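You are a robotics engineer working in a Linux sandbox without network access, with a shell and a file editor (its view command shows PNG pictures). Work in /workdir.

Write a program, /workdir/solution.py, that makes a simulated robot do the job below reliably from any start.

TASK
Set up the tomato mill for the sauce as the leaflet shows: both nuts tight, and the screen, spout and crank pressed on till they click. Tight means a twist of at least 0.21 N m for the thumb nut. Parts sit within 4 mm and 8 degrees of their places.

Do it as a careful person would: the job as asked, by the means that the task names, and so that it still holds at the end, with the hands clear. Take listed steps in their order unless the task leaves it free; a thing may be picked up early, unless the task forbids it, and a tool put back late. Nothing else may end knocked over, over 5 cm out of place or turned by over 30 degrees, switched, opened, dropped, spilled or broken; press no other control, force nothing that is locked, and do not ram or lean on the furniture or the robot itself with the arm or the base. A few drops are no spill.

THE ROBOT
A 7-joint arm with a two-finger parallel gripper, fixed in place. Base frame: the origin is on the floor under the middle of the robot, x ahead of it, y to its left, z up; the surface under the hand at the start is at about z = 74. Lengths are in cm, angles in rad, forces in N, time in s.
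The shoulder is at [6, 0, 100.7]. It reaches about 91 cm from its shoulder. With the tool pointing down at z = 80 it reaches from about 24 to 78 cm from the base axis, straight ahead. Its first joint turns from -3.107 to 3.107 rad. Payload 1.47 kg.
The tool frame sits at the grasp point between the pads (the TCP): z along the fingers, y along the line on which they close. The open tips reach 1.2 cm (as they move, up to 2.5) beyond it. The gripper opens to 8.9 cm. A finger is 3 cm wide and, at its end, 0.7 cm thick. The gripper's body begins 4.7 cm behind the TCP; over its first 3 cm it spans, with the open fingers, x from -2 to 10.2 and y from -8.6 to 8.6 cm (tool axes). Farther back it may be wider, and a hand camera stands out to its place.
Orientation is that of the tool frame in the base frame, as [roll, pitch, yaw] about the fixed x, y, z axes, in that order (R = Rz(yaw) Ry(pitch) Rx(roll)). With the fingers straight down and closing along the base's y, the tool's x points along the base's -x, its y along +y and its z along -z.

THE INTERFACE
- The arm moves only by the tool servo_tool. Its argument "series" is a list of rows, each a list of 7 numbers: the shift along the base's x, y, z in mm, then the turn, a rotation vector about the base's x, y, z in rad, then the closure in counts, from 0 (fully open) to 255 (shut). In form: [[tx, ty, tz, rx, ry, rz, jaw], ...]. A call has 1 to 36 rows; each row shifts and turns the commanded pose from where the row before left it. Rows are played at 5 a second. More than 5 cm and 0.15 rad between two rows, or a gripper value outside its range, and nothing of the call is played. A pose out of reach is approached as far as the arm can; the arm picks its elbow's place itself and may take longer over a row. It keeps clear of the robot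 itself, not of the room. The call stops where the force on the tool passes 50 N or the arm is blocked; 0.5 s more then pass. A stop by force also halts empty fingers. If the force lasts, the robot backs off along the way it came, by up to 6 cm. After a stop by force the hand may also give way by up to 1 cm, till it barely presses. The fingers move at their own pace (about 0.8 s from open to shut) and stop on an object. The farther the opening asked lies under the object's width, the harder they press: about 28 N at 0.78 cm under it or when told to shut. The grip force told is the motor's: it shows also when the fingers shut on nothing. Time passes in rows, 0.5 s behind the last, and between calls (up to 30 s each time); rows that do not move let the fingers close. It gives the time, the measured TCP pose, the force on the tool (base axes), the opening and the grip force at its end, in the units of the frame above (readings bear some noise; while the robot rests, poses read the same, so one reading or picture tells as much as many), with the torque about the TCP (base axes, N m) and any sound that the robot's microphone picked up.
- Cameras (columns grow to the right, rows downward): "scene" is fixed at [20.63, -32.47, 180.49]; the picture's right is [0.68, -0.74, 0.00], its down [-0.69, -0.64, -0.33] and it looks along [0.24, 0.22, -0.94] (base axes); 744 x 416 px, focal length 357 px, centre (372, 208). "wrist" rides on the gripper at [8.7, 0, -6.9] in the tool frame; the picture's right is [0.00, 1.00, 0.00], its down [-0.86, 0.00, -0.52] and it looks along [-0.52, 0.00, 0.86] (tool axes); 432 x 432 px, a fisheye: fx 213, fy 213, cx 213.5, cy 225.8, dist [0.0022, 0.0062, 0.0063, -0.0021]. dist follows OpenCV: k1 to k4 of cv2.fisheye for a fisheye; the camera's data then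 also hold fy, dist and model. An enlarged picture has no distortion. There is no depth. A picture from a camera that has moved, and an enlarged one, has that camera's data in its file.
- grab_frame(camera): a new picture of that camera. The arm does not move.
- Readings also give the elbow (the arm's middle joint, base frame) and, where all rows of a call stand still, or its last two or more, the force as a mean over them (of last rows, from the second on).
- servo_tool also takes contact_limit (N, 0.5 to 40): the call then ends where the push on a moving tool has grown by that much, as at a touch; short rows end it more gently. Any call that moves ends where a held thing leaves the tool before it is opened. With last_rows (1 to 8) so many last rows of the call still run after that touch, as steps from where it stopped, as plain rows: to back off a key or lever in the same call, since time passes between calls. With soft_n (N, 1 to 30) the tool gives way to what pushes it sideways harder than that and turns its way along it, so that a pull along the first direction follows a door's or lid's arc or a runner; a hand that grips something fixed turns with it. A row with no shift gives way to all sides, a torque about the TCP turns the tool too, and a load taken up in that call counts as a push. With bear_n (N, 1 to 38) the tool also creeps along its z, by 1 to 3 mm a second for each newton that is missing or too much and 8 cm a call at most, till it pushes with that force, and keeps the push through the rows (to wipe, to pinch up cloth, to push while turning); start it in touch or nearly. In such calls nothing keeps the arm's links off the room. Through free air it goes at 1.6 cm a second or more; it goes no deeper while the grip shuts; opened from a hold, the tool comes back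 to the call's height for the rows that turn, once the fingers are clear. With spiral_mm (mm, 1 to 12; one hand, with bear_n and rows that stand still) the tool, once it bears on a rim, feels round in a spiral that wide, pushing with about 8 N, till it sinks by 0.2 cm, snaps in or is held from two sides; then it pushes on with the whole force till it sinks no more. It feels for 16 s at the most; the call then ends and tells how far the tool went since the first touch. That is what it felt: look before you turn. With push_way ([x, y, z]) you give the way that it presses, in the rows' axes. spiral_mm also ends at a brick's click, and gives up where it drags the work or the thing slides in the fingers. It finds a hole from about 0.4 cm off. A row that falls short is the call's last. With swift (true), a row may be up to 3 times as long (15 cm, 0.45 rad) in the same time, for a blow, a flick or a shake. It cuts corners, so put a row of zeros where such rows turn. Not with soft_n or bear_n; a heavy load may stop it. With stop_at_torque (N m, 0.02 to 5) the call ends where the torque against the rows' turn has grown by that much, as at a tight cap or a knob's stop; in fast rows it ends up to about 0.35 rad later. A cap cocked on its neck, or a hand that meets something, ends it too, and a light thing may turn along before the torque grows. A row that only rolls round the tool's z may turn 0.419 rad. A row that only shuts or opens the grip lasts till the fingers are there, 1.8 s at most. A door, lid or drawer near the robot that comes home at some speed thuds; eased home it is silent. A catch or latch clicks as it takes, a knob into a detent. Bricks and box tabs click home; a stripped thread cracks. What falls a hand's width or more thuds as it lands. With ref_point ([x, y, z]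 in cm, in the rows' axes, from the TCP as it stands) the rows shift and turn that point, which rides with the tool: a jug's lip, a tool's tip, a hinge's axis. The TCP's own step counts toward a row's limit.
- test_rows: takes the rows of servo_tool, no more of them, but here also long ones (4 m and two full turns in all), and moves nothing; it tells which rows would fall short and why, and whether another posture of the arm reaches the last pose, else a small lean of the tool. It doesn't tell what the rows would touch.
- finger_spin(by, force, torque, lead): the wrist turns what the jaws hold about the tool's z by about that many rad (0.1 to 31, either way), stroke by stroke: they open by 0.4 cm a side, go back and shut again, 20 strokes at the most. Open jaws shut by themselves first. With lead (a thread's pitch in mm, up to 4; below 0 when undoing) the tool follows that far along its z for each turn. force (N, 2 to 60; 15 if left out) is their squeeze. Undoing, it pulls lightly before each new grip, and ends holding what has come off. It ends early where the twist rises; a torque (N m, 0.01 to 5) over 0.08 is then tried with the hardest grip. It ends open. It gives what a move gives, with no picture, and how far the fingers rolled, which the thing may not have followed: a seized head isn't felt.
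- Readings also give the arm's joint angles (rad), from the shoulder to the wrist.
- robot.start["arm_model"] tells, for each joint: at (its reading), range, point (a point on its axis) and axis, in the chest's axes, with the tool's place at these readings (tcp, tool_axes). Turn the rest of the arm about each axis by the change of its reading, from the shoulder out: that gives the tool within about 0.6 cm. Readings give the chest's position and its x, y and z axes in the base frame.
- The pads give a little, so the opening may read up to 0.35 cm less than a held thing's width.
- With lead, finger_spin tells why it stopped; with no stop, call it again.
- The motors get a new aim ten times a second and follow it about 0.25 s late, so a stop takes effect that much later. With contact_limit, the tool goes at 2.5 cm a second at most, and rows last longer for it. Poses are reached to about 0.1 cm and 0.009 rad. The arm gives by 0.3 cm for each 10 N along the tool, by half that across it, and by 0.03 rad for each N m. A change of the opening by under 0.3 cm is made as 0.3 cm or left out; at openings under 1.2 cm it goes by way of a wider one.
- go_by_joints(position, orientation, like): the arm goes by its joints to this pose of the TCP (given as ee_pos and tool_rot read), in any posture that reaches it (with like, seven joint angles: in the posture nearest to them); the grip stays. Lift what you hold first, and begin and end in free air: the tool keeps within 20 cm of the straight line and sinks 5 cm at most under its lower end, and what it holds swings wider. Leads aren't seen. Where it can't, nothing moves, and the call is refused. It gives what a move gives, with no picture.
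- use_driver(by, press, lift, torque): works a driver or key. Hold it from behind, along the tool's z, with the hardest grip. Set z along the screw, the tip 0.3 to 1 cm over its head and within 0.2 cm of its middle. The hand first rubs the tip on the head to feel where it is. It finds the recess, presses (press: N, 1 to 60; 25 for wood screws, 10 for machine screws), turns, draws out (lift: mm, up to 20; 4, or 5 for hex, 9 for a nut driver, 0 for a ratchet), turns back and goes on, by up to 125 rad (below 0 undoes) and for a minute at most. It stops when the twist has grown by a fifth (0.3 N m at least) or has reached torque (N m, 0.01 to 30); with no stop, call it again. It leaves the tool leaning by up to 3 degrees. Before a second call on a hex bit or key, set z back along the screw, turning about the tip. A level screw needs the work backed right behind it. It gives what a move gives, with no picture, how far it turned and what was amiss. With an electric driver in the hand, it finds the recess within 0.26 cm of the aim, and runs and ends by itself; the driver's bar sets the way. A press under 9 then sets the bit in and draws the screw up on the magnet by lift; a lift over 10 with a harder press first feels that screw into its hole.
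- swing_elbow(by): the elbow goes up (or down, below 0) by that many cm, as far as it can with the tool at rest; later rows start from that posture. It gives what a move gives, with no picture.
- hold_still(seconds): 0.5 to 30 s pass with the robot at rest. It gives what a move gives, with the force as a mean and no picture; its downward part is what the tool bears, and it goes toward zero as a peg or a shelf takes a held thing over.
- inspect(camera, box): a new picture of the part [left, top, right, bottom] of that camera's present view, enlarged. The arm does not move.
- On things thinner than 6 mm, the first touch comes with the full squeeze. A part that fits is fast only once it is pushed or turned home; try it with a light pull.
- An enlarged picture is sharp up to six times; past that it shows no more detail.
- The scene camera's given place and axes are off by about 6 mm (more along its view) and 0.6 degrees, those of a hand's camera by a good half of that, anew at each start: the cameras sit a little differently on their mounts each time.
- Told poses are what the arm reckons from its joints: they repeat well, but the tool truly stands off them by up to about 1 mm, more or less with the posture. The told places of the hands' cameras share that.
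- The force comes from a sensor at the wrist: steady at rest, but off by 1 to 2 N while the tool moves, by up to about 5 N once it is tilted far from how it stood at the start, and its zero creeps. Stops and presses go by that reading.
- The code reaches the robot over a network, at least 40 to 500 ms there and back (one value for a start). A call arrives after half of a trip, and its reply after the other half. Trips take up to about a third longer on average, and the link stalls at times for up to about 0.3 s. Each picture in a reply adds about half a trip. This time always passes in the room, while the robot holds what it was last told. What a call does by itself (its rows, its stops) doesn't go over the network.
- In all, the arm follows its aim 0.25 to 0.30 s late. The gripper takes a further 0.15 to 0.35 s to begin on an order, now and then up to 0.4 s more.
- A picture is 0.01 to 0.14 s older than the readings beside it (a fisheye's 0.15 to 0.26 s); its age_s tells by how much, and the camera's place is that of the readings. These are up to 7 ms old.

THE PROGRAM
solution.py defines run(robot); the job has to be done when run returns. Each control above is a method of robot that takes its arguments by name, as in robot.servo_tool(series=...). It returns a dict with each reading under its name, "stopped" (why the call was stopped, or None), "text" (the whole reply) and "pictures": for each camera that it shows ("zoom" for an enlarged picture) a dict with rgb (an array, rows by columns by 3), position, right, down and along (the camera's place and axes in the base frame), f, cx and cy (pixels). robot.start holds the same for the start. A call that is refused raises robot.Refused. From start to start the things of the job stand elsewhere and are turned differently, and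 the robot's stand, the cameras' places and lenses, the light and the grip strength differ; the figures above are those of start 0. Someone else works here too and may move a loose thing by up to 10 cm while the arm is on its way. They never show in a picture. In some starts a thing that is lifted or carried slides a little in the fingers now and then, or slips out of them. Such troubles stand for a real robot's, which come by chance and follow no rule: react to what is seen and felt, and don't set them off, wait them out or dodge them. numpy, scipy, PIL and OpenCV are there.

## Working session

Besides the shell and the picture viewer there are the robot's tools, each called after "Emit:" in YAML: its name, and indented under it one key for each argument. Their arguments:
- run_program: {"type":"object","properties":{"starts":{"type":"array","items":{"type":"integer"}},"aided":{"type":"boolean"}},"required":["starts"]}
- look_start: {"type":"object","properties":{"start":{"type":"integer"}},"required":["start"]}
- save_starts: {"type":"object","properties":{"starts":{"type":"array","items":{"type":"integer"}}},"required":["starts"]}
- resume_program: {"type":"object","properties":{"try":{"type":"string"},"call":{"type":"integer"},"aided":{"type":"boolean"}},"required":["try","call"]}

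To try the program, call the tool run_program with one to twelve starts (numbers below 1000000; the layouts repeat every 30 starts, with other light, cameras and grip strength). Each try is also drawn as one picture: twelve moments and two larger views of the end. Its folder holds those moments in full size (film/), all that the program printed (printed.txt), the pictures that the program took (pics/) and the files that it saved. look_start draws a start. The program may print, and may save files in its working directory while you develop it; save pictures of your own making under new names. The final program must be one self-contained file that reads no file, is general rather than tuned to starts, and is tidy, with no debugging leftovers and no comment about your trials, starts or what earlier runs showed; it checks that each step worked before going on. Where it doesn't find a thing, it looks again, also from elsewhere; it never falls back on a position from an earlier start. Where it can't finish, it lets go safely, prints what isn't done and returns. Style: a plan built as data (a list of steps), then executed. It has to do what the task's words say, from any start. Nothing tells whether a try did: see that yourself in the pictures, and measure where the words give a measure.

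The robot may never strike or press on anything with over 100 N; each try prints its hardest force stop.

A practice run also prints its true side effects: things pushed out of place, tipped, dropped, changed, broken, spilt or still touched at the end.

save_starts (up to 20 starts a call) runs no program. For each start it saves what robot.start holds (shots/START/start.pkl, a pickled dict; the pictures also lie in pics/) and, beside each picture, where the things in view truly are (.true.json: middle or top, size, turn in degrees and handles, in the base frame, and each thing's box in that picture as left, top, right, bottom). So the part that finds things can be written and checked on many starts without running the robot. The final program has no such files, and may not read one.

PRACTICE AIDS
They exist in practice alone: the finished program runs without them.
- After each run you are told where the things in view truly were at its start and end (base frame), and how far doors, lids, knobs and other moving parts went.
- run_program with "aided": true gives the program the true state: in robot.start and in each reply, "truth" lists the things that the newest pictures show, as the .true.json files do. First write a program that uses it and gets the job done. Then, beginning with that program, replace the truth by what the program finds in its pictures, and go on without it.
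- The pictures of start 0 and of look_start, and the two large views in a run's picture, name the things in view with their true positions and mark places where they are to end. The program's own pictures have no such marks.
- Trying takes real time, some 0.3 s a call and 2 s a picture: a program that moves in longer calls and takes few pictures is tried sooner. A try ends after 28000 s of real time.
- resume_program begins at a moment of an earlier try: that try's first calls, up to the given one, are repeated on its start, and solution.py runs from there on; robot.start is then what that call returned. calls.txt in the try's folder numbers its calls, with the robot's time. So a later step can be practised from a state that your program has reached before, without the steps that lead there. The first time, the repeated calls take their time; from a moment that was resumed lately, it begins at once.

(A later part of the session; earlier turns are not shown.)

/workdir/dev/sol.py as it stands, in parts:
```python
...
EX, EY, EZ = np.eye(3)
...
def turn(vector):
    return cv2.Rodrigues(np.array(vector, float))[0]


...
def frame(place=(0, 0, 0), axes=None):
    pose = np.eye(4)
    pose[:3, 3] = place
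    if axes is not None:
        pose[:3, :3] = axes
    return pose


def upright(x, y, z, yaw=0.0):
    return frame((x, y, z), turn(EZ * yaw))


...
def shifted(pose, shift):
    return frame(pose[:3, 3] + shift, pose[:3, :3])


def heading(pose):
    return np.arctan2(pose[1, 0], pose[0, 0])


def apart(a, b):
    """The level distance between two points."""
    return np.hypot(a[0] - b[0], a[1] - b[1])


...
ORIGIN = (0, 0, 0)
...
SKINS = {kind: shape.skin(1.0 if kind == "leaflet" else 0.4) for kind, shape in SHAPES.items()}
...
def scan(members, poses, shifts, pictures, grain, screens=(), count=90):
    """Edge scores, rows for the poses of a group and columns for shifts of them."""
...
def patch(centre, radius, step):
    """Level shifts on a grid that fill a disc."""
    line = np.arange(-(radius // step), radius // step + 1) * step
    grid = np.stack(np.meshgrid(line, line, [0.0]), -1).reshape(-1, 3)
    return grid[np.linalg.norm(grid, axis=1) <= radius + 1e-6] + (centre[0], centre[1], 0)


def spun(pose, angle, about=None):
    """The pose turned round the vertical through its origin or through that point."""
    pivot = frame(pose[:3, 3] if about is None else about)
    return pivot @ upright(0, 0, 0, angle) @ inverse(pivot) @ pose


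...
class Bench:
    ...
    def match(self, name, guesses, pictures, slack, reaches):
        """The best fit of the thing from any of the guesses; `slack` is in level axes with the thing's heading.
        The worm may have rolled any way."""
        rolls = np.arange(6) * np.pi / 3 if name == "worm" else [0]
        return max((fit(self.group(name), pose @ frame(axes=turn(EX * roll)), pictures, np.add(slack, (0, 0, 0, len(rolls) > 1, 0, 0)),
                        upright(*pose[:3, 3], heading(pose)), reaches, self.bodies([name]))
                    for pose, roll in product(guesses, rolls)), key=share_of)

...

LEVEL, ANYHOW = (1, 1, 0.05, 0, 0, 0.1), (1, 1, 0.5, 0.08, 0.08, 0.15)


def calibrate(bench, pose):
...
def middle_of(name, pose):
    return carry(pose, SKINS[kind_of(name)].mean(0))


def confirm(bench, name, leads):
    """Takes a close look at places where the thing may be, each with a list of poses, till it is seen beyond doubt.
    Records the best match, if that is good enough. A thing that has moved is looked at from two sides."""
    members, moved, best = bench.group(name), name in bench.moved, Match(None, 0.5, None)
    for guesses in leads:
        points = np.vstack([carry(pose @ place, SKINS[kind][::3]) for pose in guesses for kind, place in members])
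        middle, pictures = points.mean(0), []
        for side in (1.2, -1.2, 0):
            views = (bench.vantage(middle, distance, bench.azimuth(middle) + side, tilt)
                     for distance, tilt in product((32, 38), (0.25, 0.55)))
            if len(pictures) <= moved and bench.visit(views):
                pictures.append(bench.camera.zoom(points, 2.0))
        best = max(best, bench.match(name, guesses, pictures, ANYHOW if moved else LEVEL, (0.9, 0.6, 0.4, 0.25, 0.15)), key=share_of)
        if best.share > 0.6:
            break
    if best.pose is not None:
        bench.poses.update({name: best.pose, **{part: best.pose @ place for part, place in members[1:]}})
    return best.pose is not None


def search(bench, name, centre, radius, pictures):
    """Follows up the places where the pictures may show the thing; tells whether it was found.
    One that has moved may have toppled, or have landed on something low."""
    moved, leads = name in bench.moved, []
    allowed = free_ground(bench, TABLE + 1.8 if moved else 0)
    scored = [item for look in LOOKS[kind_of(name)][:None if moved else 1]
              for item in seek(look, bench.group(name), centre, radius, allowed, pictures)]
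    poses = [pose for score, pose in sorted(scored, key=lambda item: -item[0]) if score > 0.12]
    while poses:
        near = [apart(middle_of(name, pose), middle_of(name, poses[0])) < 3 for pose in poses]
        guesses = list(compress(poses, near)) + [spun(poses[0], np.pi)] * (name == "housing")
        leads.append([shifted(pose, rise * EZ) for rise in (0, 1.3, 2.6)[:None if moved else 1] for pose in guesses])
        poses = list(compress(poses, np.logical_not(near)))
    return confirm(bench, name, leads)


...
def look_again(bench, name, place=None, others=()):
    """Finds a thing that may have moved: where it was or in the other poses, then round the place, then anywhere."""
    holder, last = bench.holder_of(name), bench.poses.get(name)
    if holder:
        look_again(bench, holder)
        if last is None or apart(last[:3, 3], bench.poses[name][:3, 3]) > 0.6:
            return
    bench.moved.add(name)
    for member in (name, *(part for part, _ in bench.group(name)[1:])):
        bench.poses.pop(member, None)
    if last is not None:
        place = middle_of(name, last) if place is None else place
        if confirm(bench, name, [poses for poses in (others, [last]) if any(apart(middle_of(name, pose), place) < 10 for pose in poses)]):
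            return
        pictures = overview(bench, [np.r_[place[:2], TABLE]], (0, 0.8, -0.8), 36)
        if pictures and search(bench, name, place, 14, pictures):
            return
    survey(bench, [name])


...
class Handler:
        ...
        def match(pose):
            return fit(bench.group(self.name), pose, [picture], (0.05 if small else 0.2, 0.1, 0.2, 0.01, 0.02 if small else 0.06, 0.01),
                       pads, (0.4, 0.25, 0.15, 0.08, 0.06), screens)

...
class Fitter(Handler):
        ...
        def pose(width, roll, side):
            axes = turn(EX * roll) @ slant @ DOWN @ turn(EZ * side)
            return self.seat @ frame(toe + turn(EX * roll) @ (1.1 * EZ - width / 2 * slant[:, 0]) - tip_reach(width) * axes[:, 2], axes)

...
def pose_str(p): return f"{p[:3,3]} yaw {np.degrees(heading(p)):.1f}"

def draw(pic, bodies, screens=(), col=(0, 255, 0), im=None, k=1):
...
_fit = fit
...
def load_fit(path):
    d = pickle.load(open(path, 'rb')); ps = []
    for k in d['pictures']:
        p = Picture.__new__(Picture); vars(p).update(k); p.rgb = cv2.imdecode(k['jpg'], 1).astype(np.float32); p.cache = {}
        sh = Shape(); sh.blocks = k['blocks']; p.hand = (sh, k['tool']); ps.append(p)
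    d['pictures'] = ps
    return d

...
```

```bash
cd /workdir/dev; cat src/5_bench.py; cat /tmp/ex.py; cat mk; cat x4.py
```

```text
# ---------------------------------------------------------------- the bench

DOWN = np.diag([1.0, -1.0, -1.0])
OVER_LOOSE_THINGS = TABLE + 13
LONGEST_SWING, EASY_ELBOW = np.array([1.2] * 6 + [3.0]), 2.6
DETOURS = [(-2, 0), (-4, 0), (-7, 0), (0, 5), (0, -5), (3, 0), (-4, 9), (-4, -9), (-10, 0), (6, 0), (2, 12), (2, -12), (-14, 0)]


def kind_of(name):
    return name.split()[-1]


class Bench:
    """Knows where the things are and takes the hand about among them."""

    def __init__(self, robot):
        self.arm = Arm(robot)
        self.camera = Camera(self.arm)
        self.poses, self.mill, self.moved = {}, {"base"}, set()
        self.held, self.in_hand, self.held_width = None, None, 0.0

    @property
    def holding(self):
        return bool(self.held) and self.arm.width > 0.5 * self.held_width

    def holder_of(self, name):
        """The holder on which the part still lies, or None."""
        return next((holder for holder, parts in CRADLED.items() if name in parts and name not in self.moved), None)

    @property
    def loose(self):
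        """The parts that stand on the bare table."""
        return [name for name in self.poses if name not in (*self.mill, *CRADLED, "leaflet", self.held) and not self.holder_of(name)]

    def group(self, name):
        """The thing with all that still lies on it, as (kind, pose in the group)."""
        return [(kind_of(name), np.eye(4)), *(item for item in CRADLED.get(name, {}).items() if item[0] not in self.moved)]

    def bodies(self, without=()):
        return [(kind_of(name), pose) for name, pose in self.poses.items() if name not in without]

    def cloud(self, without=()):
        return np.vstack([np.empty((0, 3))] + [carry(pose, SKINS[kind]) for kind, pose in self.bodies(without)])

    def in_area(self, points, margin=0.0):
        places = carry(inverse(self.poses["base"]), points)[..., :2]
        return ((places > WORK_AREA[0] + margin) & (places < WORK_AREA[1] - margin)).all(-1)

    def match(self, name, guesses, pictures, slack, reaches):
        """The best fit of the thing from any of the guesses; `slack` is in level axes with the thing's heading.
        The worm may have rolled any way."""
        rolls = np.arange(6) * np.pi / 3 if name == "worm" else [0]
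        return max((fit(self.group(name), pose @ frame(axes=turn(EX * roll)), pictures, np.add(slack, (0, 0, 0, len(rolls) > 1, 0, 0)),
                        upright(*pose[:3, 3], heading(pose)), reaches, self.bodies([name]))
                    for pose, roll in product(guesses, rolls)), key=share_of)

    def hides(self, point, tool):
        """Whether the mill hides the point from the camera with the tool in that pose."""
        eye = (tool @ self.camera.mount)[:3, 3]
        backs = ((SHAPES[kind_of(name)], inverse(self.poses[name])) for name in self.mill if name != "base")
        return any(shape.hides(carry(back, [point]), carry(back, eye), 0.3)[0] for shape, back in backs)

    def azimuth(self, point):
        out = point - self.arm.chain.shoulder
        return np.arctan2(out[1], out[0])

    def load(self):
        """Points on the fingertips and on what they hold, in the tool frame."""
        tips = np.array([(0, 0, tip_reach(self.arm.width))])
        return np.vstack([tips, carry(self.in_hand, SKINS[kind_of(self.held)][::5])]) if self.held else tips

    def open_up(self, least, tools=()):
        """Opens the fingers, for a freer view, as far as there is room here and in those poses."""
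        cloud, widths = self.cloud(), [width for width in (WIDEST, 7.0, 5.0) if width > least]
        self.arm.jaws(next((width for width in widths if min(hand_room(tool, width, cloud) for tool in (self.arm.tool, *tools)) > 1.2), least))

    def raised(self, tool, level):
        """Poses over this one with all of the load above the level, the plainest first."""
        sideways, leaning = turn(EZ * self.azimuth(tool[:3, 3])), bool(tool[2, 2] > -0.98)
        for righting in (0.0, 0.6)[:1 + leaning]:
            pose = frame(tool[:3, 3], turn(righting * cross(tool[:3, 2], -EZ)) @ tool[:3, :3])
            rise = max(0.0, level - carry(pose, self.load())[:, 2].min())
            slant = rise * tool[:3, 2] * (1, 1, 0) / min(tool[2, 2], -0.7)
            for shift in [np.zeros(3)] + [slant] * leaning + [sideways @ (x, y, 0) for x, y in DETOURS]:
                yield shifted(pose, shift + rise * EZ)

    def route(self, goal, posture):
        """Postures that lead to the goal, over raised waypoints where the direct way is not clear."""
        arm, cloud, load = self.arm, self.cloud([self.held]), self.load()
        tree = cKDTree(cloud)

        def room(tool):
            return min(hand_room(tool, arm.width, cloud), tree.query(carry(tool, load), distance_upper_bound=3)[0].min())

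        ends, end_rooms = np.array([arm.tool[:3, 3], goal[:3, 3]]), np.array([room(arm.tool), room(goal)])

        def clear(first, last, care):
            for joints in np.linspace(first, last, int(abs(last - first).max() / 0.06) + 4)[1:-1]:
                tool = arm.chain.forward(joints)[0]
                off = tool[:3, 3] - ends
                floor = OVER_LOOSE_THINGS - 4 + 2 * care - 2 * max(0.0, 8 - np.hypot(*off.T[:2]).min())
                wanted = min(2.0, *(0.8 * end_rooms + 0.15 * np.linalg.norm(off, axis=1)))
                if carry(tool, load)[:, 2].min() < floor or room(tool) < min(wanted, care * wanted):
                    return False
            return True

        def way_out(tool, joints, level, care):
            if carry(tool, load)[:, 2].min() > level - 0.3:
                return joints
            others = (arm.chain.solve(pose, joints) for pose in self.raised(tool, level))
            others = sorted((other for other in others if other is not None and abs(other[6] - joints[6]) < 1.5),
                            key=lambda other: other[3] > max(joints[3], EASY_ELBOW))
            return next((other for other in others if clear(joints, other, care)), None)

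        for care, level in product((1.0, 0.4), (0, *(OVER_LOOSE_THINGS + np.arange(1, 32, 5)))):
            first, last = way_out(arm.tool, arm.joints, level, care), way_out(goal, posture, level, care)
            if first is not None and last is not None and clear(first, last, care):
                DBGROUTE.append((care, level))  #DBG
                return [first, last, posture]
        raise Trouble("there is no clear way for the hand")

    def travel(self, goal, posture):
        arm = self.arm
        route = [arm.joints, *self.route(goal, posture)]
        stops = [joints for first, last in zip(route, route[1:]) if last is not first
                 for joints in np.linspace(first, last, int((abs(last - first) / LONGEST_SWING).max()) + 2)[1:]]
        for joints in stops:
            if not arm.swing(goal if joints is stops[-1] else arm.chain.forward(joints)[0], joints):
                raise Trouble(f"the arm was stopped on its way: {arm.reply['stopped']}")

    def vantage(self, point, distance, yaw, tilt=0.0):
        """The tool pose from which the camera, on the side `yaw` of the hand, looks at the point.
        With a tilt of 0 the tool is upright, with 0.54 the camera looks straight down."""
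        axes = turn(EZ * yaw) @ turn(EY * -tilt) @ DOWN
        mount = self.camera.mount
        return frame(point - axes @ (mount[:3, 3] + distance * mount[:3, 2]), axes)

    def visit(self, tools):
        """Goes to the first of the poses that is in reach and in free air; tells whether there was one."""
        cloud = self.cloud([self.held])
        for tool in tools:
            postures = self.arm.chain.follow([tool])
            if postures and hand_room(tool, self.arm.width, cloud) > 2.5:
                self.travel(tool, postures[0])
                self.arm.rest()
                return True
        return False
import os; os.chdir('/tmp')
exec(open('/workdir/dev/sol.py').read())
L=pickle.load(open('/tmp/anyhow.pkl','rb'))
L=[o for o in L if o[2]>0.55 and '042_start52' not in o[0]]
import collections
seen=collections.Counter(); M=[]
for o in L:
    seen[o[1]]+=1
    if seen[o[1]]<=4: M.append(o)
R=(0.9,0.6,0.4,0.25,0.15)
def F(d,pose): return _fit(d['members'],pose,d['pictures'],ANYHOW,upright(*pose[:3,3],heading(pose)),R,d['screens'])
SH=np.vstack([patch(ORIGIN,2.1,0.3)+z*EZ for z in np.arange(-0.6,3.1,0.4)])
def near(d,pose,grain,screens):
    s=scan(d['members'],[pose],SH,d['pictures'],grain,screens)[0]; return shifted(pose,SH[s.argmax()])
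rng=np.random.default_rng(0); res=collections.defaultdict(lambda: np.zeros(6)); T=np.zeros(2)
for o in M[int(sys.argv[1])::2]:
    d=load_fit(o[0]); k=o[1]; true=d['out']; mid=middle_of(k,true)
    for t in range(5):
        g=shifted(spun(true,rng.uniform(-.15,.15),mid),[*rng.uniform(-1.2,1.2,2),-rng.choice([0,0,0.65,2.0])])
        ok=lambda m: np.linalg.norm(middle_of(k,m.pose)-mid)<0.3 and m.share>0.5
        t0=time.time(); a=[F(d,shifted(g,r*EZ)) for r in (0,1.3,2.6)]; T[0]+=time.time()-t0
        t0=time.time(); b=[F(d,near(d,g,gr,())) for gr in (0.15,0.25,0.4)]; T[1]+=time.time()-t0
        res[k]+=[1,ok(a[0]),ok(max(a,key=share_of)),*map(ok,b)]
for k,v in res.items(): print(k,v)
print(T)
#!/bin/bash
# mk RUN STATE LAST "python settings" [patch files...]   (STATE = 3 or t123; with t123 put FIRST=k in the settings)
cd /workdir/dev; r=$1; s=$2; l=$3; c=$4; shift 4; f=${s%%[a-z]*}
{ echo "STATE='/workdir/runs/$r/state_$s.pkl'; FIRST=${f:-0}; LAST=$l; $c"; cat "$@" /dev/null x5.py; } > /tmp/xx.py; python3 build.py /tmp/xx.py; grep "== state $s at" ../runs/$r/log.txt
RNG = np.random.default_rng(SEED)
_bring = Fitter.bring; DROPPED = set()
def bring(self):
    b, arm = self.bench, self.arm
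    if self.name in DROP and self.name not in DROPPED:
        DROPPED.add(self.name)
        cloud = b.cloud([self.name]); tree = cKDTree(cloud[:, :2])
        places = [p for p in patch(arm.chain.shoulder, 62, 2.0) if b.in_area(p, 14) and apart(p, arm.chain.shoulder) > 36]
        places.sort(key=lambda p: -min(tree.query(p[:2])[0], 12) + RNG.uniform(0, 1.5))
        for p in places[:40]:
            mid = middle_of(self.name, self.part); low = self.points(self.kind, self.part)[:, 2].min()
            tilt = turn(RNG.normal(size=3) * TILT)
            tool = frame(mid, tilt) @ frame(-mid) @ arm.tool
            tool = shifted(tool, np.r_[(p - mid)[:2], TABLE + RNG.uniform(*HEIGHT) - low])
            post = arm.chain.follow([tool])
            if post: break
        b.travel(tool, post[0]); a = RNG.uniform(0, 6.3); v = np.array([np.cos(a), np.sin(a), 0])
        arm.line(shifted(arm.aim, -2 * v)); arm.set_jaws(arm.width + 2); arm.line(shifted(arm.aim, 4 * v), 1.0); arm.jaws(0); arm.robot.hold_still(seconds=3)
        arm.robot.grab_frame(camera='scene')
        log('DROPPED', self.name, p[:2], [(t['centre'], t['tilt']) for t in arm.robot.truth if self.kind in t['name'] and 'rest' not in t['name']])
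        self.feel()
    _bring(self)
Fitter.bring = bring
```

```bash
cd /workdir/dev; cat src/9_dbg.py | sed -n 1,131p; grep -n "CRADLED" -A6 src/2_models.py | head -30; ls ../runs/044_start32 | head -40; ls ../runs | tail -30
```

```text
# ---- debug harness
import pickle, time, sys, os
np.set_printoptions(precision=2, suppress=True, linewidth=200)
LOG = []; DBGROUTE = []
def log(*a):
    s = ' '.join(f'{x:.3f}' if isinstance(x, (float, np.floating)) else str(x) for x in a)
    with open('log.txt', 'a') as f: f.write(s + '\n')

class Spy:
    def __init__(s, robot, n=0):
        s.r = robot; s.start = robot.start; s.Refused = robot.Refused; s.n = n; s.t0 = time.time(); s.truth = None
    def __getattr__(s, name):
        f = getattr(s.r, name)
        def call(**k):
            try: r = f(**k)
            except Exception as e:
                log('  REFUSED', name, str(e)[:300]); raise
            s.n += 1
            if 'truth' in r: s.truth = r['truth']
            if name in ('inspect', 'grab_frame'):
                if 'heard' in r['text']: log(f'  #{s.n} {name}', [l for l in r['text'].split('\n') if 'heard' in l])
            else:
                known = ('time_s','ee_pos','tool_rot','force:','torque','gripper_width','grasp_force','joint angles','elbow','chest','joints allow','truth')
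                extra = [l for l in r['text'].split('\n') if l.strip() and not l.startswith(known)]
                kk = {a: b for a, b in k.items() if a not in ('series', 'position', 'orientation', 'like')}
                d = np.sum(k['series'], 0)[:3] / 10 if 'series' in k else ''
                log(f"  #{s.n} {name[:5]} t{r['time_s']:.0f} r{time.time()-s.t0:.0f}", d, kk or '', np.array(r['ee_pos']), 'F', np.round(r['force'], 1), 'T', np.array(r['torque']), 'w', r['gripper_width'], r['grasp_force'],
                    np.array(r['joint angles']) if name == 'go_by_joints' else '', ' | '.join(extra)[:400])
            return r
        return call

def quietly(f):
    def g(self, *a):
        global QUIET
        QUIET = True; FITS.clear()
        try: return f(self, *a)
        finally:
            QUIET = False
            if FITS:
                args, m = max(FITS, key=lambda x: x[1].share); k = len(FITS); record(m, time.time(), FITS[0][0][0], FITS[0][0][1], *args[2:], note=f'n{k} first {FITS[0][1].share:.2f}')
                if isinstance(self, Handler): _truth_log(self.bench, self.name, self.part)
    return g
FITS = []
Handler.measure_held = quietly(Handler.measure_held)
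Bench.match = quietly(Bench.match)

def pose_str(p): return f"{p[:3,3]} yaw {np.degrees(heading(p)):.1f}"

def draw(pic, bodies, screens=(), col=(0, 255, 0), im=None, k=1):
    if im is None:
        im = np.ascontiguousarray(pic.rgb[:, :, ::-1].astype(np.uint8))
        if k != 1: im = cv2.resize(im, None, fx=k, fy=k, interpolation=cv2.INTER_CUBIC)
    if bodies:
        pts, _ = pic.outline(bodies, max(0.08, 5 / pic.scale(bodies[0][1][:3, 3])), screens)
        px = pic.project(pts)
        for u, v in px[pic.holds(px)]: cv2.circle(im, (int(round(((u + .5) * k - .5) * 16)), int(round(((v + .5) * k - .5) * 16))), 11, col, -1, cv2.LINE_AA, 4)
    return im

_fit = fit
NFIT = [0]
def fit(members, pose, pictures, slack, pivot=None, reaches=(0.3, 0.15, 0.08), screens=(), camera_slack=(0,)*6):
    t = time.time()
    m = _fit(members, pose, pictures, slack, pivot, reaches, screens, camera_slack)
    if QUIET: FITS.append(((members, pose, pictures, slack, pivot, reaches, screens, camera_slack), m)); return m
    return record(m, t, members, pose, pictures, slack, pivot, reaches, screens, camera_slack)
def record(m, t, members, pose, pictures, slack, pivot, reaches, screens, camera_slack, note=''):
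    NFIT[0] += 1
    pv = frame(pose[:3, 3]) if pivot is None else pivot
    d = twist_of(inverse(pv) @ m.pose @ inverse(pose) @ pv)
    log(f' fit{NFIT[0]}', '+'.join(k for k, _ in members), f'share {m.share:.2f}', pose_str(m.pose), 'moved', d[:3], np.degrees(d[3:]), ('fix ' + str(twist_of(m.fix).round(4).tolist())) if any(camera_slack) else '', note or f'{time.time()-t:.1f}s')
    os.makedirs('fits', exist_ok=True)
    ims = []
    for p in pictures[:4]:
        im = draw(p.taken_from(p.pose @ m.fix), [(k, m.pose @ pl) for k, pl in members], screens)
        cv2.putText(im, f'{NFIT[0]} {members[0][0]} {m.share:.2f}', (3, 14), 0, .5, (0, 255, 255), 1); ims.append(im)
    pk = [dict({k: v for k, v in vars(p).items() if k not in ('rgb', 'cache', 'hand')}, jpg=cv2.imencode('.jpg', p.rgb.astype(np.uint8), [1, 97, cv2.IMWRITE_JPEG_SAMPLING_FACTOR, cv2.IMWRITE_JPEG_SAMPLING_FACTOR_444])[1], blocks=p.hand[0].blocks, tool=p.hand[1]) for p in pictures]
    pickle.dump(dict(members=members, pose=pose, pictures=pk, slack=slack, pivot=pivot, reaches=reaches, screens=screens, camera_slack=camera_slack, out=m.pose, share=m.share, fix=m.fix), open(f'fits/{NFIT[0]:03d}.pkl', 'wb'))
    if ims: cv2.imwrite(f'fits/{NFIT[0]:03d}.jpg', np.hstack(ims), [1, 88])
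    return m
QUIET = False

def save_state(b, tag):
    r = b.arm.robot; b.arm.robot = None; cache = b.camera.lens.cache; b.camera.lens.cache = {}; rep = b.arm.reply
    b.arm.reply = {k: v for k, v in rep.items() if k not in ('pictures', 'truth')}
    lens = {k: v for k, v in vars(b.camera.lens).items() if k not in ('hand',)}
    st = dict(n=r.n, bench={k: v for k, v in vars(b).items() if k not in ('arm', 'camera')}, arm={k: v for k, v in vars(b.arm).items() if k != 'chain'},
              chain=vars(b.arm.chain), cam={k: v for k, v in vars(b.camera).items() if k not in ('arm', 'lens')}, lens=lens)
    pickle.dump(st, open(f'state_{tag}.pkl', 'wb'))
    b.arm.robot = r; b.arm.reply = rep
    log(f'== state {tag} at call {r.n}')

def load_state(robot, path):
    st = pickle.load(open(path, 'rb'))
    def make(cls, d):
        o = cls.__new__(cls); vars(o).update(d); return o
    b = make(Bench, st['bench']); b.arm = make(Arm, st['arm']); b.arm.chain = make(Chain, st['chain'])
    b.camera = make(Camera, st['cam']); b.camera.arm = b.arm; b.camera.lens = make(Picture, st['lens'])
    if not isinstance(b.arm.clicks, list): b.arm.clicks = [True] * b.arm.clicks
    if hasattr(b, 'taken'): b.moved, b.mill, b.held_width = b.taken, set(b.mill), 2.0; del b.taken
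    b.arm.robot = Spy(robot, st['n']) if robot is not None else None
    return b

def finger_check(b):
    tip = tip_reach(0); sh = Shape()
    sh.bars = [(np.array([1.5, y, tip - 1.7]), np.array([1.5, y, tip - .2])) for y in (-.62, .62)] + [(np.array([1.5, -.6, tip - .1]), np.array([1.5, .6, tip - .1]))]
    SHAPES['fingers'] = sh
    b.arm.jaws(0); b.arm.rest(); p = b.camera.zoom(carry(b.arm.tool, [(0, 0, 1.0)]), 2.5); tool = p.hand[1]; p.hand = (Shape(), tool)
    k = _fit([('fingers', np.eye(4))], tool, [p], (0, .4, .2, 0, 0, 0), tool, (.4, .3, .2, .1, .06, .04))
    log('FINGERS', (inverse(tool) @ k.pose)[1:3, 3], k.share); b.arm.jaws(WIDEST)

def snap(b, tag, points=None):
    p = b.camera.wide() if points is None else b.camera.zoom(points)
    cv2.imwrite(f'{tag}.jpg', np.hstack([draw(p, []), draw(p, [(k, q) for k, q in b.bodies([b.held]) if k != 'leaflet'] + ([(kind_of(b.held), b.arm.tool @ b.in_hand)] if b.held else []))]))

def load_fit(path):
    d = pickle.load(open(path, 'rb')); ps = []
    for k in d['pictures']:
        p = Picture.__new__(Picture); vars(p).update(k); p.rgb = cv2.imdecode(k['jpg'], 1).astype(np.float32); p.cache = {}
        sh = Shape(); sh.blocks = k['blocks']; p.hand = (sh, k['tool']); ps.append(p)
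    d['pictures'] = ps
    return d

MIDS = {k: (v.min(0) + v.max(0)) / 2 for k, v in SKINS.items()}
def truth_log(b, name, pose):
    if not QUIET: _truth_log(b, name, pose)
def _truth_log(b, name, pose):
    k = kind_of(name); c = carry(pose, MIDS[k])
    ts = [t for t in (b.arm.robot.truth or []) if k in t['name'] and 'rest' not in t['name']]
    if ts:
        t = min(ts, key=lambda t: np.linalg.norm(c - t['centre']))
        log('TRUTH', name, 'err', c - t['centre'], 'tilt', t['tilt'], 'c', t['centre'])
95:CRADLED = {
96-    "rack": {"worm": frame((-5.4, 4.55, 4.98), turn(EX * 2.17)), "screen": frame((-11.5, -3.95, 5.1), turn(EY * 0.012)),
97-             "spout": frame((4.6, -3.95, 5.0))},
98-    "rest": {"crank": frame((1.4, 3.5, 3.05), turn(EX * -1.56)), "bush": frame((6.2, 0, 2.98))},
99-}
100-
101-
calls.txt
film
film.png
fits
log.txt
pics
printed.txt
solution.py
state_0.pkl
state_1.pkl
state_2.pkl
state_3.pkl
state_4.pkl
state_5.pkl
state_6.pkl
state_7.pkl
state_8.pkl
state_t392.pkl
trouble391.jpg
036_start21
037_start20
038_start20
039_start20
040_start20
041_start20
042_start30
042_start31
042_start35
042_start49
042_start52
042_start53
042_start54
042_start55
042_start57
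042_start58
042_start59
043_start52
044_start32
044_start33
044_start34
044_start36
044_start39
044_start42
044_start44
044_start47
044_start48
044_start56
044_start82
044_start85
```

```bash
cd /workdir/dev; grep -n "^ fit\|TROUBLE" ../runs/044_start32/log.txt | tail -22 | cut -c1-170; cat ../runs/044_start32/printed.txt | tail; sed -n '/^def hand_room/,$p' src/7_grip.py | head -5; cat src/4_arm.py
```

```text
337: fit64 bowl+cup+nut+housing+nut share 0.72 [ 0.07 -0.04 -0.04] yaw -0.0 moved [ 0.  0. -0.] [-0.04 -0.05 -0.03]  0.2s
338: fit65 worm share 0.75 [52.2  14.96 86.47] yaw -74.8 moved [-0.   -0.01 -0.08] [ 6.56  0.39 -0.05]  n6 first 0.75
345: fit66 screen share 0.65 [ 59.84 -14.73  79.07] yaw -72.8 moved [0.02 0.01 0.01] [-0.    0.03 -0.11]  n1 first 0.65
347: fit67 screen share 0.65 [ 59.88 -14.72  79.08] yaw -72.9 moved [-0.01  0.04  0.01] [ 0.    0.22 -0.06]  n1 first 0.65
354: fit68 screen share 0.77 [57.01 -2.88 86.66] yaw -74.5 moved [-0.04  0.05 -0.04] [ 0.01 -0.18 -0.1 ]  n1 first 0.77
355: fit69 bowl+cup+nut+housing+nut+worm share 0.69 [ 0.02 -0.02 -0.03] yaw -0.0 moved [-0.01  0.02 -0.02] [-0.04 -0.02 -0.03]  0.3s
359: fit70 screen share 0.73 [54.31  6.94 86.53] yaw -74.6 moved [ 0.   -0.01 -0.01] [-0.    0.04  0.03]  n1 first 0.73
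360: fit71 bowl+cup+nut+housing+nut+worm share 0.85 [ 0.2  -0.12 -0.12] yaw 0.1 moved [ 0.04  0.01 -0.01] [ 0.01 -0.08  0.14]  0.1s
368: fit72 bowl+cup+nut+housing+nut+worm share 0.78 [ 0.12 -0.18 -0.03] yaw 0.1 moved [0.   0.03 0.03] [-0.07 -0.07  0.11]  0.3s
369: fit73 screen share 0.72 [53.76  9.26 86.56] yaw -74.7 moved [-0.06 -0.01 -0.02] [ 0.    0.34 -0.13]  n1 first 0.72
376: fit74 spout share 0.73 [ 64.61 -30.11  78.97] yaw -72.8 moved [ 0.02 -0.01  0.02] [-0.   -0.05 -0.08]  n1 first 0.73
378: fit75 spout share 0.74 [ 64.61 -30.09  78.99] yaw -72.8 moved [-0.02  0.01  0.02] [-0.    0.07  0.02]  n1 first 0.74
387: fit76 spout share 0.82 [57.44 -4.46 86.61] yaw -74.8 moved [ 0.01  0.04 -0.01] [-0.01  0.04  0.06]  n1 first 0.82
388: fit77 bowl+cup+nut+housing+nut+screen+worm share 0.70 [ 0.   -0.07 -0.01] yaw -0.0 moved [ 0.02  0.01 -0.01] [-0.05  0.01 -0.  ]  0.4s
396: fit78 bowl+cup+nut+housing+nut+screen+worm share 0.80 [ 0.06  0.   -0.04] yaw 0.0 moved [ 0.03  0.02 -0.02] [ 0.01 -0.02  0.02]  0.2s
397: fit79 spout share 0.73 [56.73 -1.59 86.6 ] yaw -74.8 moved [ 0.01 -0.    0.07] [-0.   -0.03  0.07]  n1 first 0.73
405: fit80 bush share 0.80 [33.13 26.23 76.92] yaw -76.5 moved [0.05 0.01 0.  ] [ 0.    0.13 -0.08]  n1 first 0.80
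407: fit81 bush share 0.78 [33.13 26.23 76.93] yaw -76.5 moved [0.01 0.   0.02] [-0.    0.1   0.03]  n1 first 0.78
412:TROUBLE the bush has slipped out of the fingers
424: fit82 bush share 0.33 [33.21 26.74 78.02] yaw -79.1 moved [-0.48  0.2   1.09] [ 0.26 31.52 -2.43]  n1 first 0.33
431: fit83 bush share 0.40 [32.62 27.17 74.93] yaw -163.0 moved [ 0.3   0.5  -0.17] [-21.82   0.4  175.69]  n6 first 0.39
447: fit84 bush share 0.47 [33.08 26.93 76.45] yaw 17.3 moved [ 0.4  -0.56  1.36] [ 17.71   8.23 156.18]  n15 first 0.33
bush: the bush has slipped out of the fingers
Stopped: not found: bush. Not done: bush, crank, hopper, pusher.
# ---------------------------------------------------------------- the arm

class Trouble(Exception):
    """Something did not go as planned, maybe with a certain part."""

    def __init__(self, words, part=None):
        super().__init__(words)
        self.part = part


class Hopeless(Exception):
    """All that the program can try has been tried."""


class Chain:
    """The arm's kinematics, for choosing postures and for seeing ahead where the tool will pass."""

    def __init__(self, start):
        model = start["arm_model"]
        chest = frame(start["chest position"], squared(start["chest axes"]))
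        self.zero = np.array(model["at"])
        self.low, self.high = np.transpose(model["range"])
        self.points = carry(chest, model["point"])
        self.axes = unit(model["axis"]) @ chest[:3, :3].T
        self.tool = chest @ frame(model["tcp"], squared(model["tool_axes"]))
        self.shoulder, elbow, wrist, flange = self.points[[1, 3, 5, 6]]
        self.hand = (self.tool[:3, 3] - wrist) @ self.axes[6]
        self.reach = np.linalg.norm([elbow - self.shoulder, wrist - elbow, cross(flange - wrist, self.axes[6])], axis=1).sum()

    def forward(self, joints):
        """The tool's pose, and a point and the direction of each joint's axis."""
        axes, place, lines = np.eye(3), np.zeros(3), []
        for point, axis, angle in zip(self.points, self.axes, joints - self.zero):
            lines.append((axes @ point + place, axes @ axis))
            axes = axes @ turn(axis * angle)
            place = lines[-1][0] - axes @ point
        return (frame(place, axes) @ self.tool, *np.swapaxes(lines, 0, 1))

    def solve(self, goal, seed=None, swing=0.0):
        """A posture that reaches the goal with room to spare, or None. `swing` sets the elbow aside."""
        out = goal[:3, 3] - self.hand * goal[:3, 2] - self.shoulder
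        if np.linalg.norm(out) > self.reach:
            return None
        joints = np.array([np.arctan2(out[1], out[0]), 0, swing, 1.7, 0, 1.3, 0] if seed is None else seed, float)
        rest = swing if seed is None else seed[2]
        for i in range(40):
            pose, points, axes = self.forward(joints)
            error = np.r_[(goal[:3, 3] - pose[:3, 3]) / 30, cv2.Rodrigues(goal[:3, :3] @ pose[:3, :3].T)[0].ravel()]
            if i > 5 and np.linalg.norm(error) < 1e-3:
                joints[6] = wrap(joints[6])
                inside = ((joints > self.low + 0.15) & (joints < self.high - 0.15)).all()
                return joints if inside and joints[3] > 0.6 else None
            slopes = np.vstack([np.cross(axes, pose[:3, 3] - points).T / 30, axes.T])
            back = slopes.T @ np.linalg.inv(slopes @ slopes.T + 1e-3 * np.eye(6))
            wish = np.array([0, 0, rest - joints[2], 0, -0.2 * joints[4], 0, 0]) * (i < 8)
            step = back @ (error - slopes @ wish) + wish
            joints += step / max(1, abs(step[:6]).max() / 0.5)
            joints[:6] = np.clip(joints[:6], self.low[:6], self.high[:6])
        return None

    def follow(self, goals):
        """Postures for poses that the tool is to pass on short straight ways, or None."""
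        for swing in (0.0, 0.6, -0.6):
            postures = [self.solve(goals[0], swing=swing)]
            for goal in goals[1:]:
                if postures[-1] is not None:
                    postures.append(self.solve(goal, postures[-1]))
            if postures[-1] is not None and np.ptp(postures, axis=0).max() < 1.5:
                return postures
        return None


class Arm:
    """The robot's controls in terms of poses. `aim` is the commanded pose, `tool` the measured one."""

    def __init__(self, robot):
        self.robot, self.chain = robot, Chain(robot.start)
        self.counts, self.clicks = 0, []
        self.aim = self.note(robot.start).copy()

    def note(self, reply):
        self.reply = reply
        self.tool = frame(reply["ee_pos"], Rotation.from_euler("xyz", reply["tool_rot"]).as_matrix())
        self.joints, self.width = np.array(reply["joint angles"]), reply["gripper_width"]
        self.force, self.torque = np.array(reply["force"]), np.array(reply["torque"])
        self.listen(reply)
        return self.tool

    def listen(self, reply):
        """Notes the fits that are heard to take (True) or to come apart (False)."""
        heard = "".join(line for line in reply["text"].splitlines() if line.startswith("heard"))
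        self.clicks += [sound != "pop" for sound in re.findall("click|snap|pop", heard)]
        return reply

    def play(self, rows, **limits):
        """Plays rows of (shift, turn) that all go one way; tells whether they ran to their end."""
        series = [[*map(float, 10 * row[:3]), *map(float, row[3:]), self.counts] for row in rows]
        self.note(self.robot.servo_tool(series=series, **limits))
        way = np.sum(rows, 0)
        if self.reply["stopped"] and "contact_limit" in limits:
            way = way * ((self.tool - self.aim)[:3, 3] @ way[:3]) / (way[:3] @ way[:3])
        self.aim = frame(self.aim[:3, 3] + way[:3], turn(way[3:]) @ self.aim[:3, :3])
        if set(limits) - {"contact_limit"} or (self.reply["stopped"] and not limits):
            self.aim = self.tool
        return not self.reply["stopped"]

    def line(self, goal, pace=2.0, **limits):
        """Goes straight to the goal, `pace` cm a row; tells whether it got there."""
        way = np.r_[goal[:3, 3] - self.aim[:3, 3], turn_of(goal[:3, :3] @ self.aim[:3, :3].T)]
        count = int(max(np.linalg.norm(way[:3]) / pace, np.linalg.norm(way[3:]) / 0.1)) + 1
        return all(self.play([way / count] * min(36, count - done), **limits) for done in range(0, count, 36))

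    def set_jaws(self, width):
        """The opening for the next rows."""
        self.counts = int(np.clip(round((WIDEST - width) / 0.035), 0, 255))

    def jaws(self, width):
        self.set_jaws(width)
        self.play([np.zeros(6)])

    def strokes(self, count, angle, opening, torque):
        """Opens, rolls back, shuts and rolls on, `count` times; tells whether the twist stayed under the limit."""
        series = []
        for width, rows, roll in ((opening, 3, -angle), (0, 4, angle)) * count:
            self.set_jaws(width)
            series += [[0.0] * 6 + [self.counts]] + [[0, 0, 0, *map(float, self.aim[:3, 2] * roll / rows), self.counts]] * rows
        self.note(self.robot.servo_tool(series=series, stop_at_torque=torque))
        if self.reply["stopped"]:
            self.aim = self.tool
        return not self.reply["stopped"]

    def swing(self, goal, posture, short=False):
        """Goes by the joints, in short legs where that is refused; tells whether it got there."""
        axes = goal[:3, :3]
        angles = np.arctan2(axes[2, 1], axes[2, 2]), -np.arcsin(np.clip(axes[2, 0], -1, 1)), heading(goal)
        try:
            self.note(self.robot.go_by_joints(position=goal[:3, 3].tolist(), orientation=list(map(float, angles)),
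                                              like=posture.tolist()))
        except self.robot.Refused:
            if short:
                return self.line(goal)
            legs = np.linspace(self.joints, posture, int(abs(posture - self.joints).max() / 0.3) + 2)[1:-1]
            return all(self.swing(self.chain.forward(leg)[0], leg, True) for leg in legs) and self.swing(goal, posture, True)
        self.aim = self.tool if self.reply["stopped"] else goal
        return not self.reply["stopped"]

    def rest(self):
        self.note(self.robot.hold_still(seconds=0.5))


class Camera:
    """The camera on the hand. Its place is reckoned from the tool's, so that eye and hand share their errors."""

    def __init__(self, arm):
        self.arm, first = arm, arm.robot.start["pictures"]["wrist"]
        self.mount = inverse(arm.tool) @ frame(first["position"], squared([first["right"], first["down"], first["along"]]))
        self.lens = self.developed(first)

    def developed(self, data):
        return Picture(data, self.arm.tool @ self.mount, (hand_shape(self.arm.width), self.arm.tool))

    def wide(self):
        return self.developed(self.arm.listen(self.arm.robot.grab_frame(camera="wrist"))["pictures"]["wrist"])

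    def zoom(self, points, margin=0.6):
        """A picture of the points and of `margin` cm round them, enlarged where that shows more."""
        view = self.lens.taken_from(self.arm.tool @ self.mount)
        pixels = np.clip(view.project(points), 0, view.size)
        low, high = pixels.min(0), pixels.max(0)
        half = max((high - low).max() / 2 + margin * view.scale(points.mean(0)), view.size[0] / 12)
        if half > 0.33 * view.size[0]:
            return self.wide()
        middle = np.clip((low + high) / 2, half, view.size - half)
        box = [int(v) for v in (*(middle - half), *(middle + half))]
        return self.developed(self.arm.listen(self.arm.robot.inspect(camera="wrist", box=box))["pictures"]["zoom"])
```

```bash
cd /workdir/dev; cp -r src src_044; python3 - <<'E'
import re
p='src/6_survey.py'; s=open(p).read()
s=s.replace('''LEVEL, ANYHOW = (1, 1, 0.05, 0, 0, 0.1), (1, 1, 0.5, 0.08, 0.08, 0.15)
''','''LEVEL, ANYHOW = (1, 1, 0.05, 0, 0, 0.1), (1, 1, 0.5, 0.08, 0.08, 0.15)
NEARBY = np.vstack([patch(ORIGIN, 2.1, 0.3) + rise * EZ for rise in np.arange(-0.6, 3.1, 0.4)])
''')
s=s.replace('''def confirm(bench, name, leads):
    """Takes a close look at places where the thing may be, each with a list of poses, till it is seen beyond doubt.
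    Records the best match, if that is good enough. A thing that has moved is looked at from two sides."""
''','''def nudged(members, pose, pictures):
    """The pose near this one that suits the pictures best. A small thing may also have spun."""
    kind = members[0][0]
    yaws = np.arange(12 if np.ptp(SKINS[kind], axis=0).max() < 6 else 1) * np.pi / 6
    poses = [spun(pose, yaw, middle_of(kind, pose)) for yaw in yaws]
    scores = scan(members, poses, NEARBY, pictures, 0.25)
    row, column = np.unravel_index(scores.argmax(), scores.shape)
    return shifted(poses[row], NEARBY[column])


def confirm(bench, name, leads, rough=False):
    """Takes a close look at places where the thing may be, each with a list of poses, till it is seen beyond doubt.
    Records the best match, if that is good enough. A thing that has moved is looked at from two sides;
    with `rough` it may lie a little off all the poses."""
''')
s=s.replace('''        best = max(best, bench.match(name, guesses,''','''        if rough and pictures:
            guesses = [*guesses, *(nudged(members, pose, pictures) for pose in guesses)]
        best = max(best, bench.match(name, guesses,''')
s=s.replace('''        guesses = list(compress(poses, near)) + [spun(poses[0], np.pi)] * (name == "housing")
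        leads.append([shifted(pose, rise * EZ) for rise in (0, 1.3, 2.6)[:None if moved else 1] for pose in guesses])
''','''        leads.append(list(compress(poses, near)) + [spun(poses[0], np.pi)] * (name == "housing"))
''')
s=s.replace('''    return confirm(bench, name, leads)
''','''    return confirm(bench, name, leads, moved)
''')
s=s.replace('''        if confirm(bench, name, [poses for poses in (others, [last]) if any(apart(middle_of(name, pose), place) < 10 for pose in poses)]):
            return
''','''        for poses, rough in ((others, False), ([last], True)):
            if any(apart(middle_of(name, pose), place) < 10 for pose in poses) and confirm(bench, name, [poses], rough):
                return
''')
open(p,'w').write(s)
E
python3 build.py
cat > /tmp/ex2.py <<'E'
import os; os.chdir('/tmp')
exec(open('/workdir/dev/sol.py').read())
R=(0.9,0.6,0.4,0.25,0.15)
def F(d,pose,mem=None): return _fit(mem or d['members'],pose,d['pictures'],ANYHOW,upright(*pose[:3,3],heading(pose)),R,d['screens'])
ims=[]
for n in (82,83,84):
    d=load_fit(f'/workdir/runs/044_start32/fits/{n:03d}.pkl')
    t=time.time(); g=nudged(d['members'],d['pose'],d['pictures']); m=F(d,g); print(n,pose_str(g),m.share,pose_str(m.pose),time.time()-t)
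    ims.append(np.hstack([cv2.resize(draw(p,[('bush',m.pose)],d['screens']),(400,400)) for p in d['pictures']]))
cv2.imwrite('/tmp/m0.png',np.vstack(ims))
E
python3 /tmp/ex2.py
```

```text
82 [33.13 26.83 77.13] yaw 13.5 0.4214828995929799 [33.06 27.04 76.47] yaw 19.0 0.8408792018890381
83 [33.33 26.84 78.1 ] yaw 20.0 0.3477384064982414 [33.36 26.86 77.98] yaw 24.3 0.7819037437438965
84 [33.35 26.61 78.1 ] yaw 10.0 0.3675489842190733 [33.36 26.85 78.  ] yaw 23.7 0.760068416595459
```

View /tmp/m0.png

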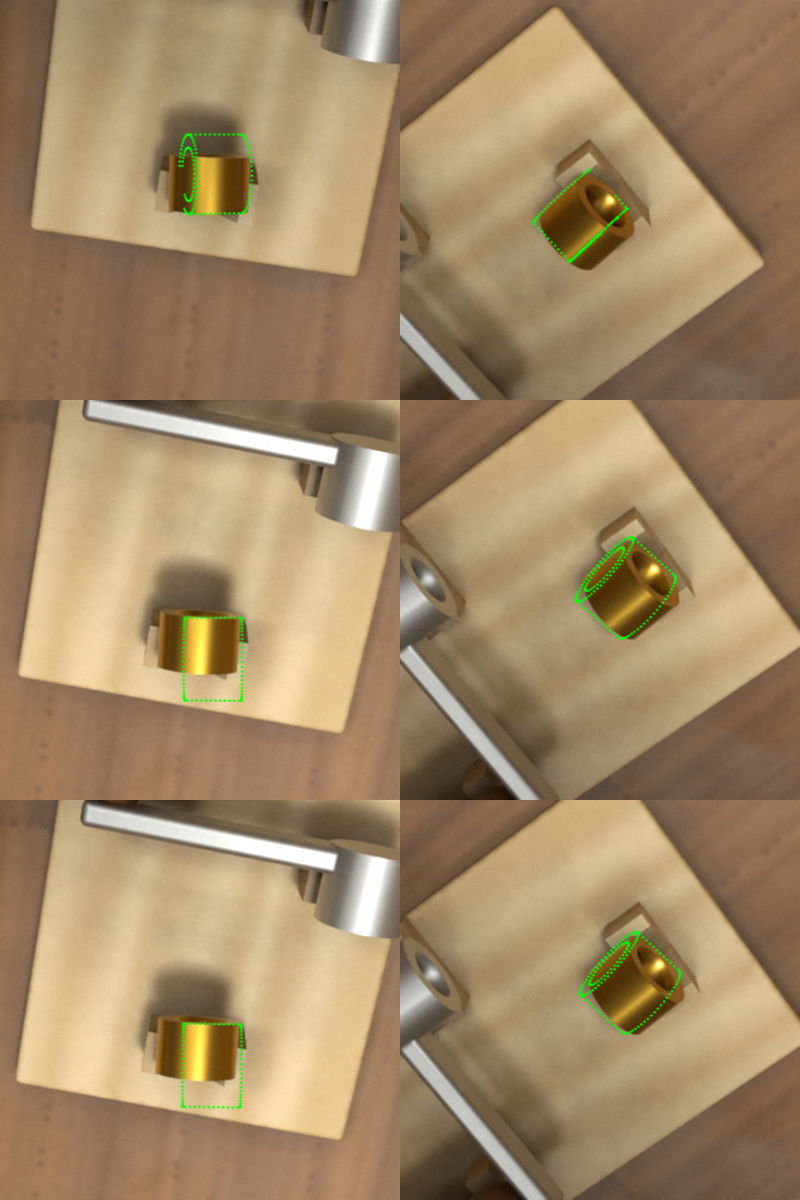

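```bash
cd /workdir/dev; cat > /tmp/ex2.py <<'E'
import os; os.chdir('/tmp')
exec(open('/workdir/dev/sol.py').read())
R=(0.9,0.6,0.4,0.25,0.15)
def F(d,pose,R=R,sl=ANYHOW): return _fit(d['members'],pose,d['pictures'],sl,upright(*pose[:3,3],heading(pose)),R,d['screens'])
ims=[]
for n in (82,):
    d=load_fit(f'/workdir/runs/044_start32/fits/{n:03d}.pkl'); pose=d['pose']; print(pose_str(pose))
    poses=[spun(pose,y) for y in np.arange(6)*np.pi/6]
    sc=scan(d['members'],poses,NEARBY,d['pictures'],0.25)
    best=[]
    for p,s in zip(poses,sc):
        g=shifted(p,NEARBY[s.argmax()]); m=F(d,g); m2=F(d,g,(0.4,0.25,0.15,0.15),(1,1,.5,.3,.3,.3))
        print(pose_str(g),round(s.max(),3),'|',round(m.share,2),pose_str(m.pose),m.pose[2,0].round(2),'|',round(m2.share,2),pose_str(m2.pose),m2.pose[2,0].round(2))
    for pitch in (-0.5,-0.25,0.25,0.5):
        p=pose@frame(axes=turn(EY*pitch)); s=scan(d['members'],[p],NEARBY,d['pictures'],0.25)[0]
        g=shifted(p,NEARBY[s.argmax()]); m=F(d,g); best.append(m)
        print(pitch,pose_str(g),round(s.max(),3),'|',round(m.share,2),pose_str(m.pose),m.pose[2,0].round(2))
    m=max(best,key=share_of)
    ims.append(np.hstack([cv2.resize(draw(p,[('bush',m.pose)],d['screens']),(500,500)) for p in d['pictures']]))
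cv2.imwrite('/tmp/m0.png',np.vstack(ims))
E
python3 /tmp/ex2.py; grep -n '"bush"\|"rest"' -A4 src/2_models.py | head -40
```

```text
[33.13 26.23 76.93] yaw -76.5
[32.83 26.83 77.13] yaw -76.5 0.27 | 0.8 [32.96 26.86 77.  ] yaw -69.6 0.22 | 0.8 [32.96 26.86 77.01] yaw -69.6 0.23
[32.83 26.83 76.33] yaw -46.5 0.247 | 0.8 [32.96 26.86 77.  ] yaw -69.4 0.22 | 0.31 [33.01 26.95 76.58] yaw -53.1 0.13
[33.13 26.83 77.13] yaw -16.5 0.205 | 0.32 [33.12 26.73 77.11] yaw -12.5 0.1 | 0.32 [33.13 26.74 77.06] yaw -11.9 0.12
[33.13 26.83 77.13] yaw 13.5 0.334 | 0.42 [33.06 27.04 76.47] yaw 19.0 -0.24 | 0.35 [33.33 26.82 77.74] yaw 19.6 0.0
[33.13 27.43 76.33] yaw 43.5 0.286 | 0.35 [32.71 27.33 75.25] yaw 21.3 -0.23 | 0.25 [32.91 27.3  75.43] yaw 29.6 -0.17
[33.13 27.13 76.73] yaw 73.5 0.164 | 0.8 [32.96 26.86 77.01] yaw 110.3 -0.23 | 0.33 [33.05 26.89 76.57] yaw 81.0 -0.28
-0.5 [33.13 26.83 77.13] yaw -76.5 0.325 | 0.79 [32.96 26.86 77.  ] yaw -69.6 0.23
-0.25 [32.83 26.83 76.73] yaw -76.5 0.368 | 0.8 [32.96 26.86 77.  ] yaw -69.6 0.22
0.25 [32.53 27.43 76.33] yaw -76.5 0.328 | 0.33 [32.66 27.32 76.53] yaw -68.1 -0.28
0.5 [33.13 26.83 77.93] yaw -76.5 0.302 | 0.29 [33.18 26.82 78.61] yaw -65.0 -0.35
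74:    "bush": Shape().lathe(ORIGIN, EX, [(-0.55, 0.58, ""), (-0.75, 0.74, "o"), (-0.75, 1.1, "o-"), (0.75, 1.1, "o"),
75-                                       (0.75, 0.74, "o"), (0.55, 0.58, ""), (-0.55, 0.58, "")]),
76-    "hopper": Shape().lathe(ORIGIN, EZ, [(0, 1.68, "o"), (0, 2.0, ""), (1.6, 2.0, ""), (1.6, 2.6, ""), (5.55, 6.0, "o-"),
77-                                         (7.4, 6.0, "o"), (7.4, 5.64, "o"), (5.6, 5.64, ""), (1.8, 2.3, ""),
78-                                         (1.8, 1.68, "o"), (0, 1.68, "")]),
--
85:    "rest": holder_shape(17, 10, [(6.2, 0, 1.2, 2.8, 2.4), (0.6, 3.5, 1.2, 3.0, 2.4), (-1.6, -3.5, 0.9, 2.8, 2.4),
86-                                  (-5.2, -3.5, 0.9, 2.8, 2.4)]),
87-    "leaflet": Shape().block((-21, 0, -0.2), (21, 30.5, 0), "Z"),
88-}
89-SKINS = {kind: shape.skin(1.0 if kind == "leaflet" else 0.4) for kind, shape in SHAPES.items()}
--
98:    "rest": {"crank": frame((1.4, 3.5, 3.05), turn(EX * -1.56)), "bush": frame((6.2, 0, 2.98))},
99-}
100-
101-
102-# ---------------------------------------------------------------- the hand
```

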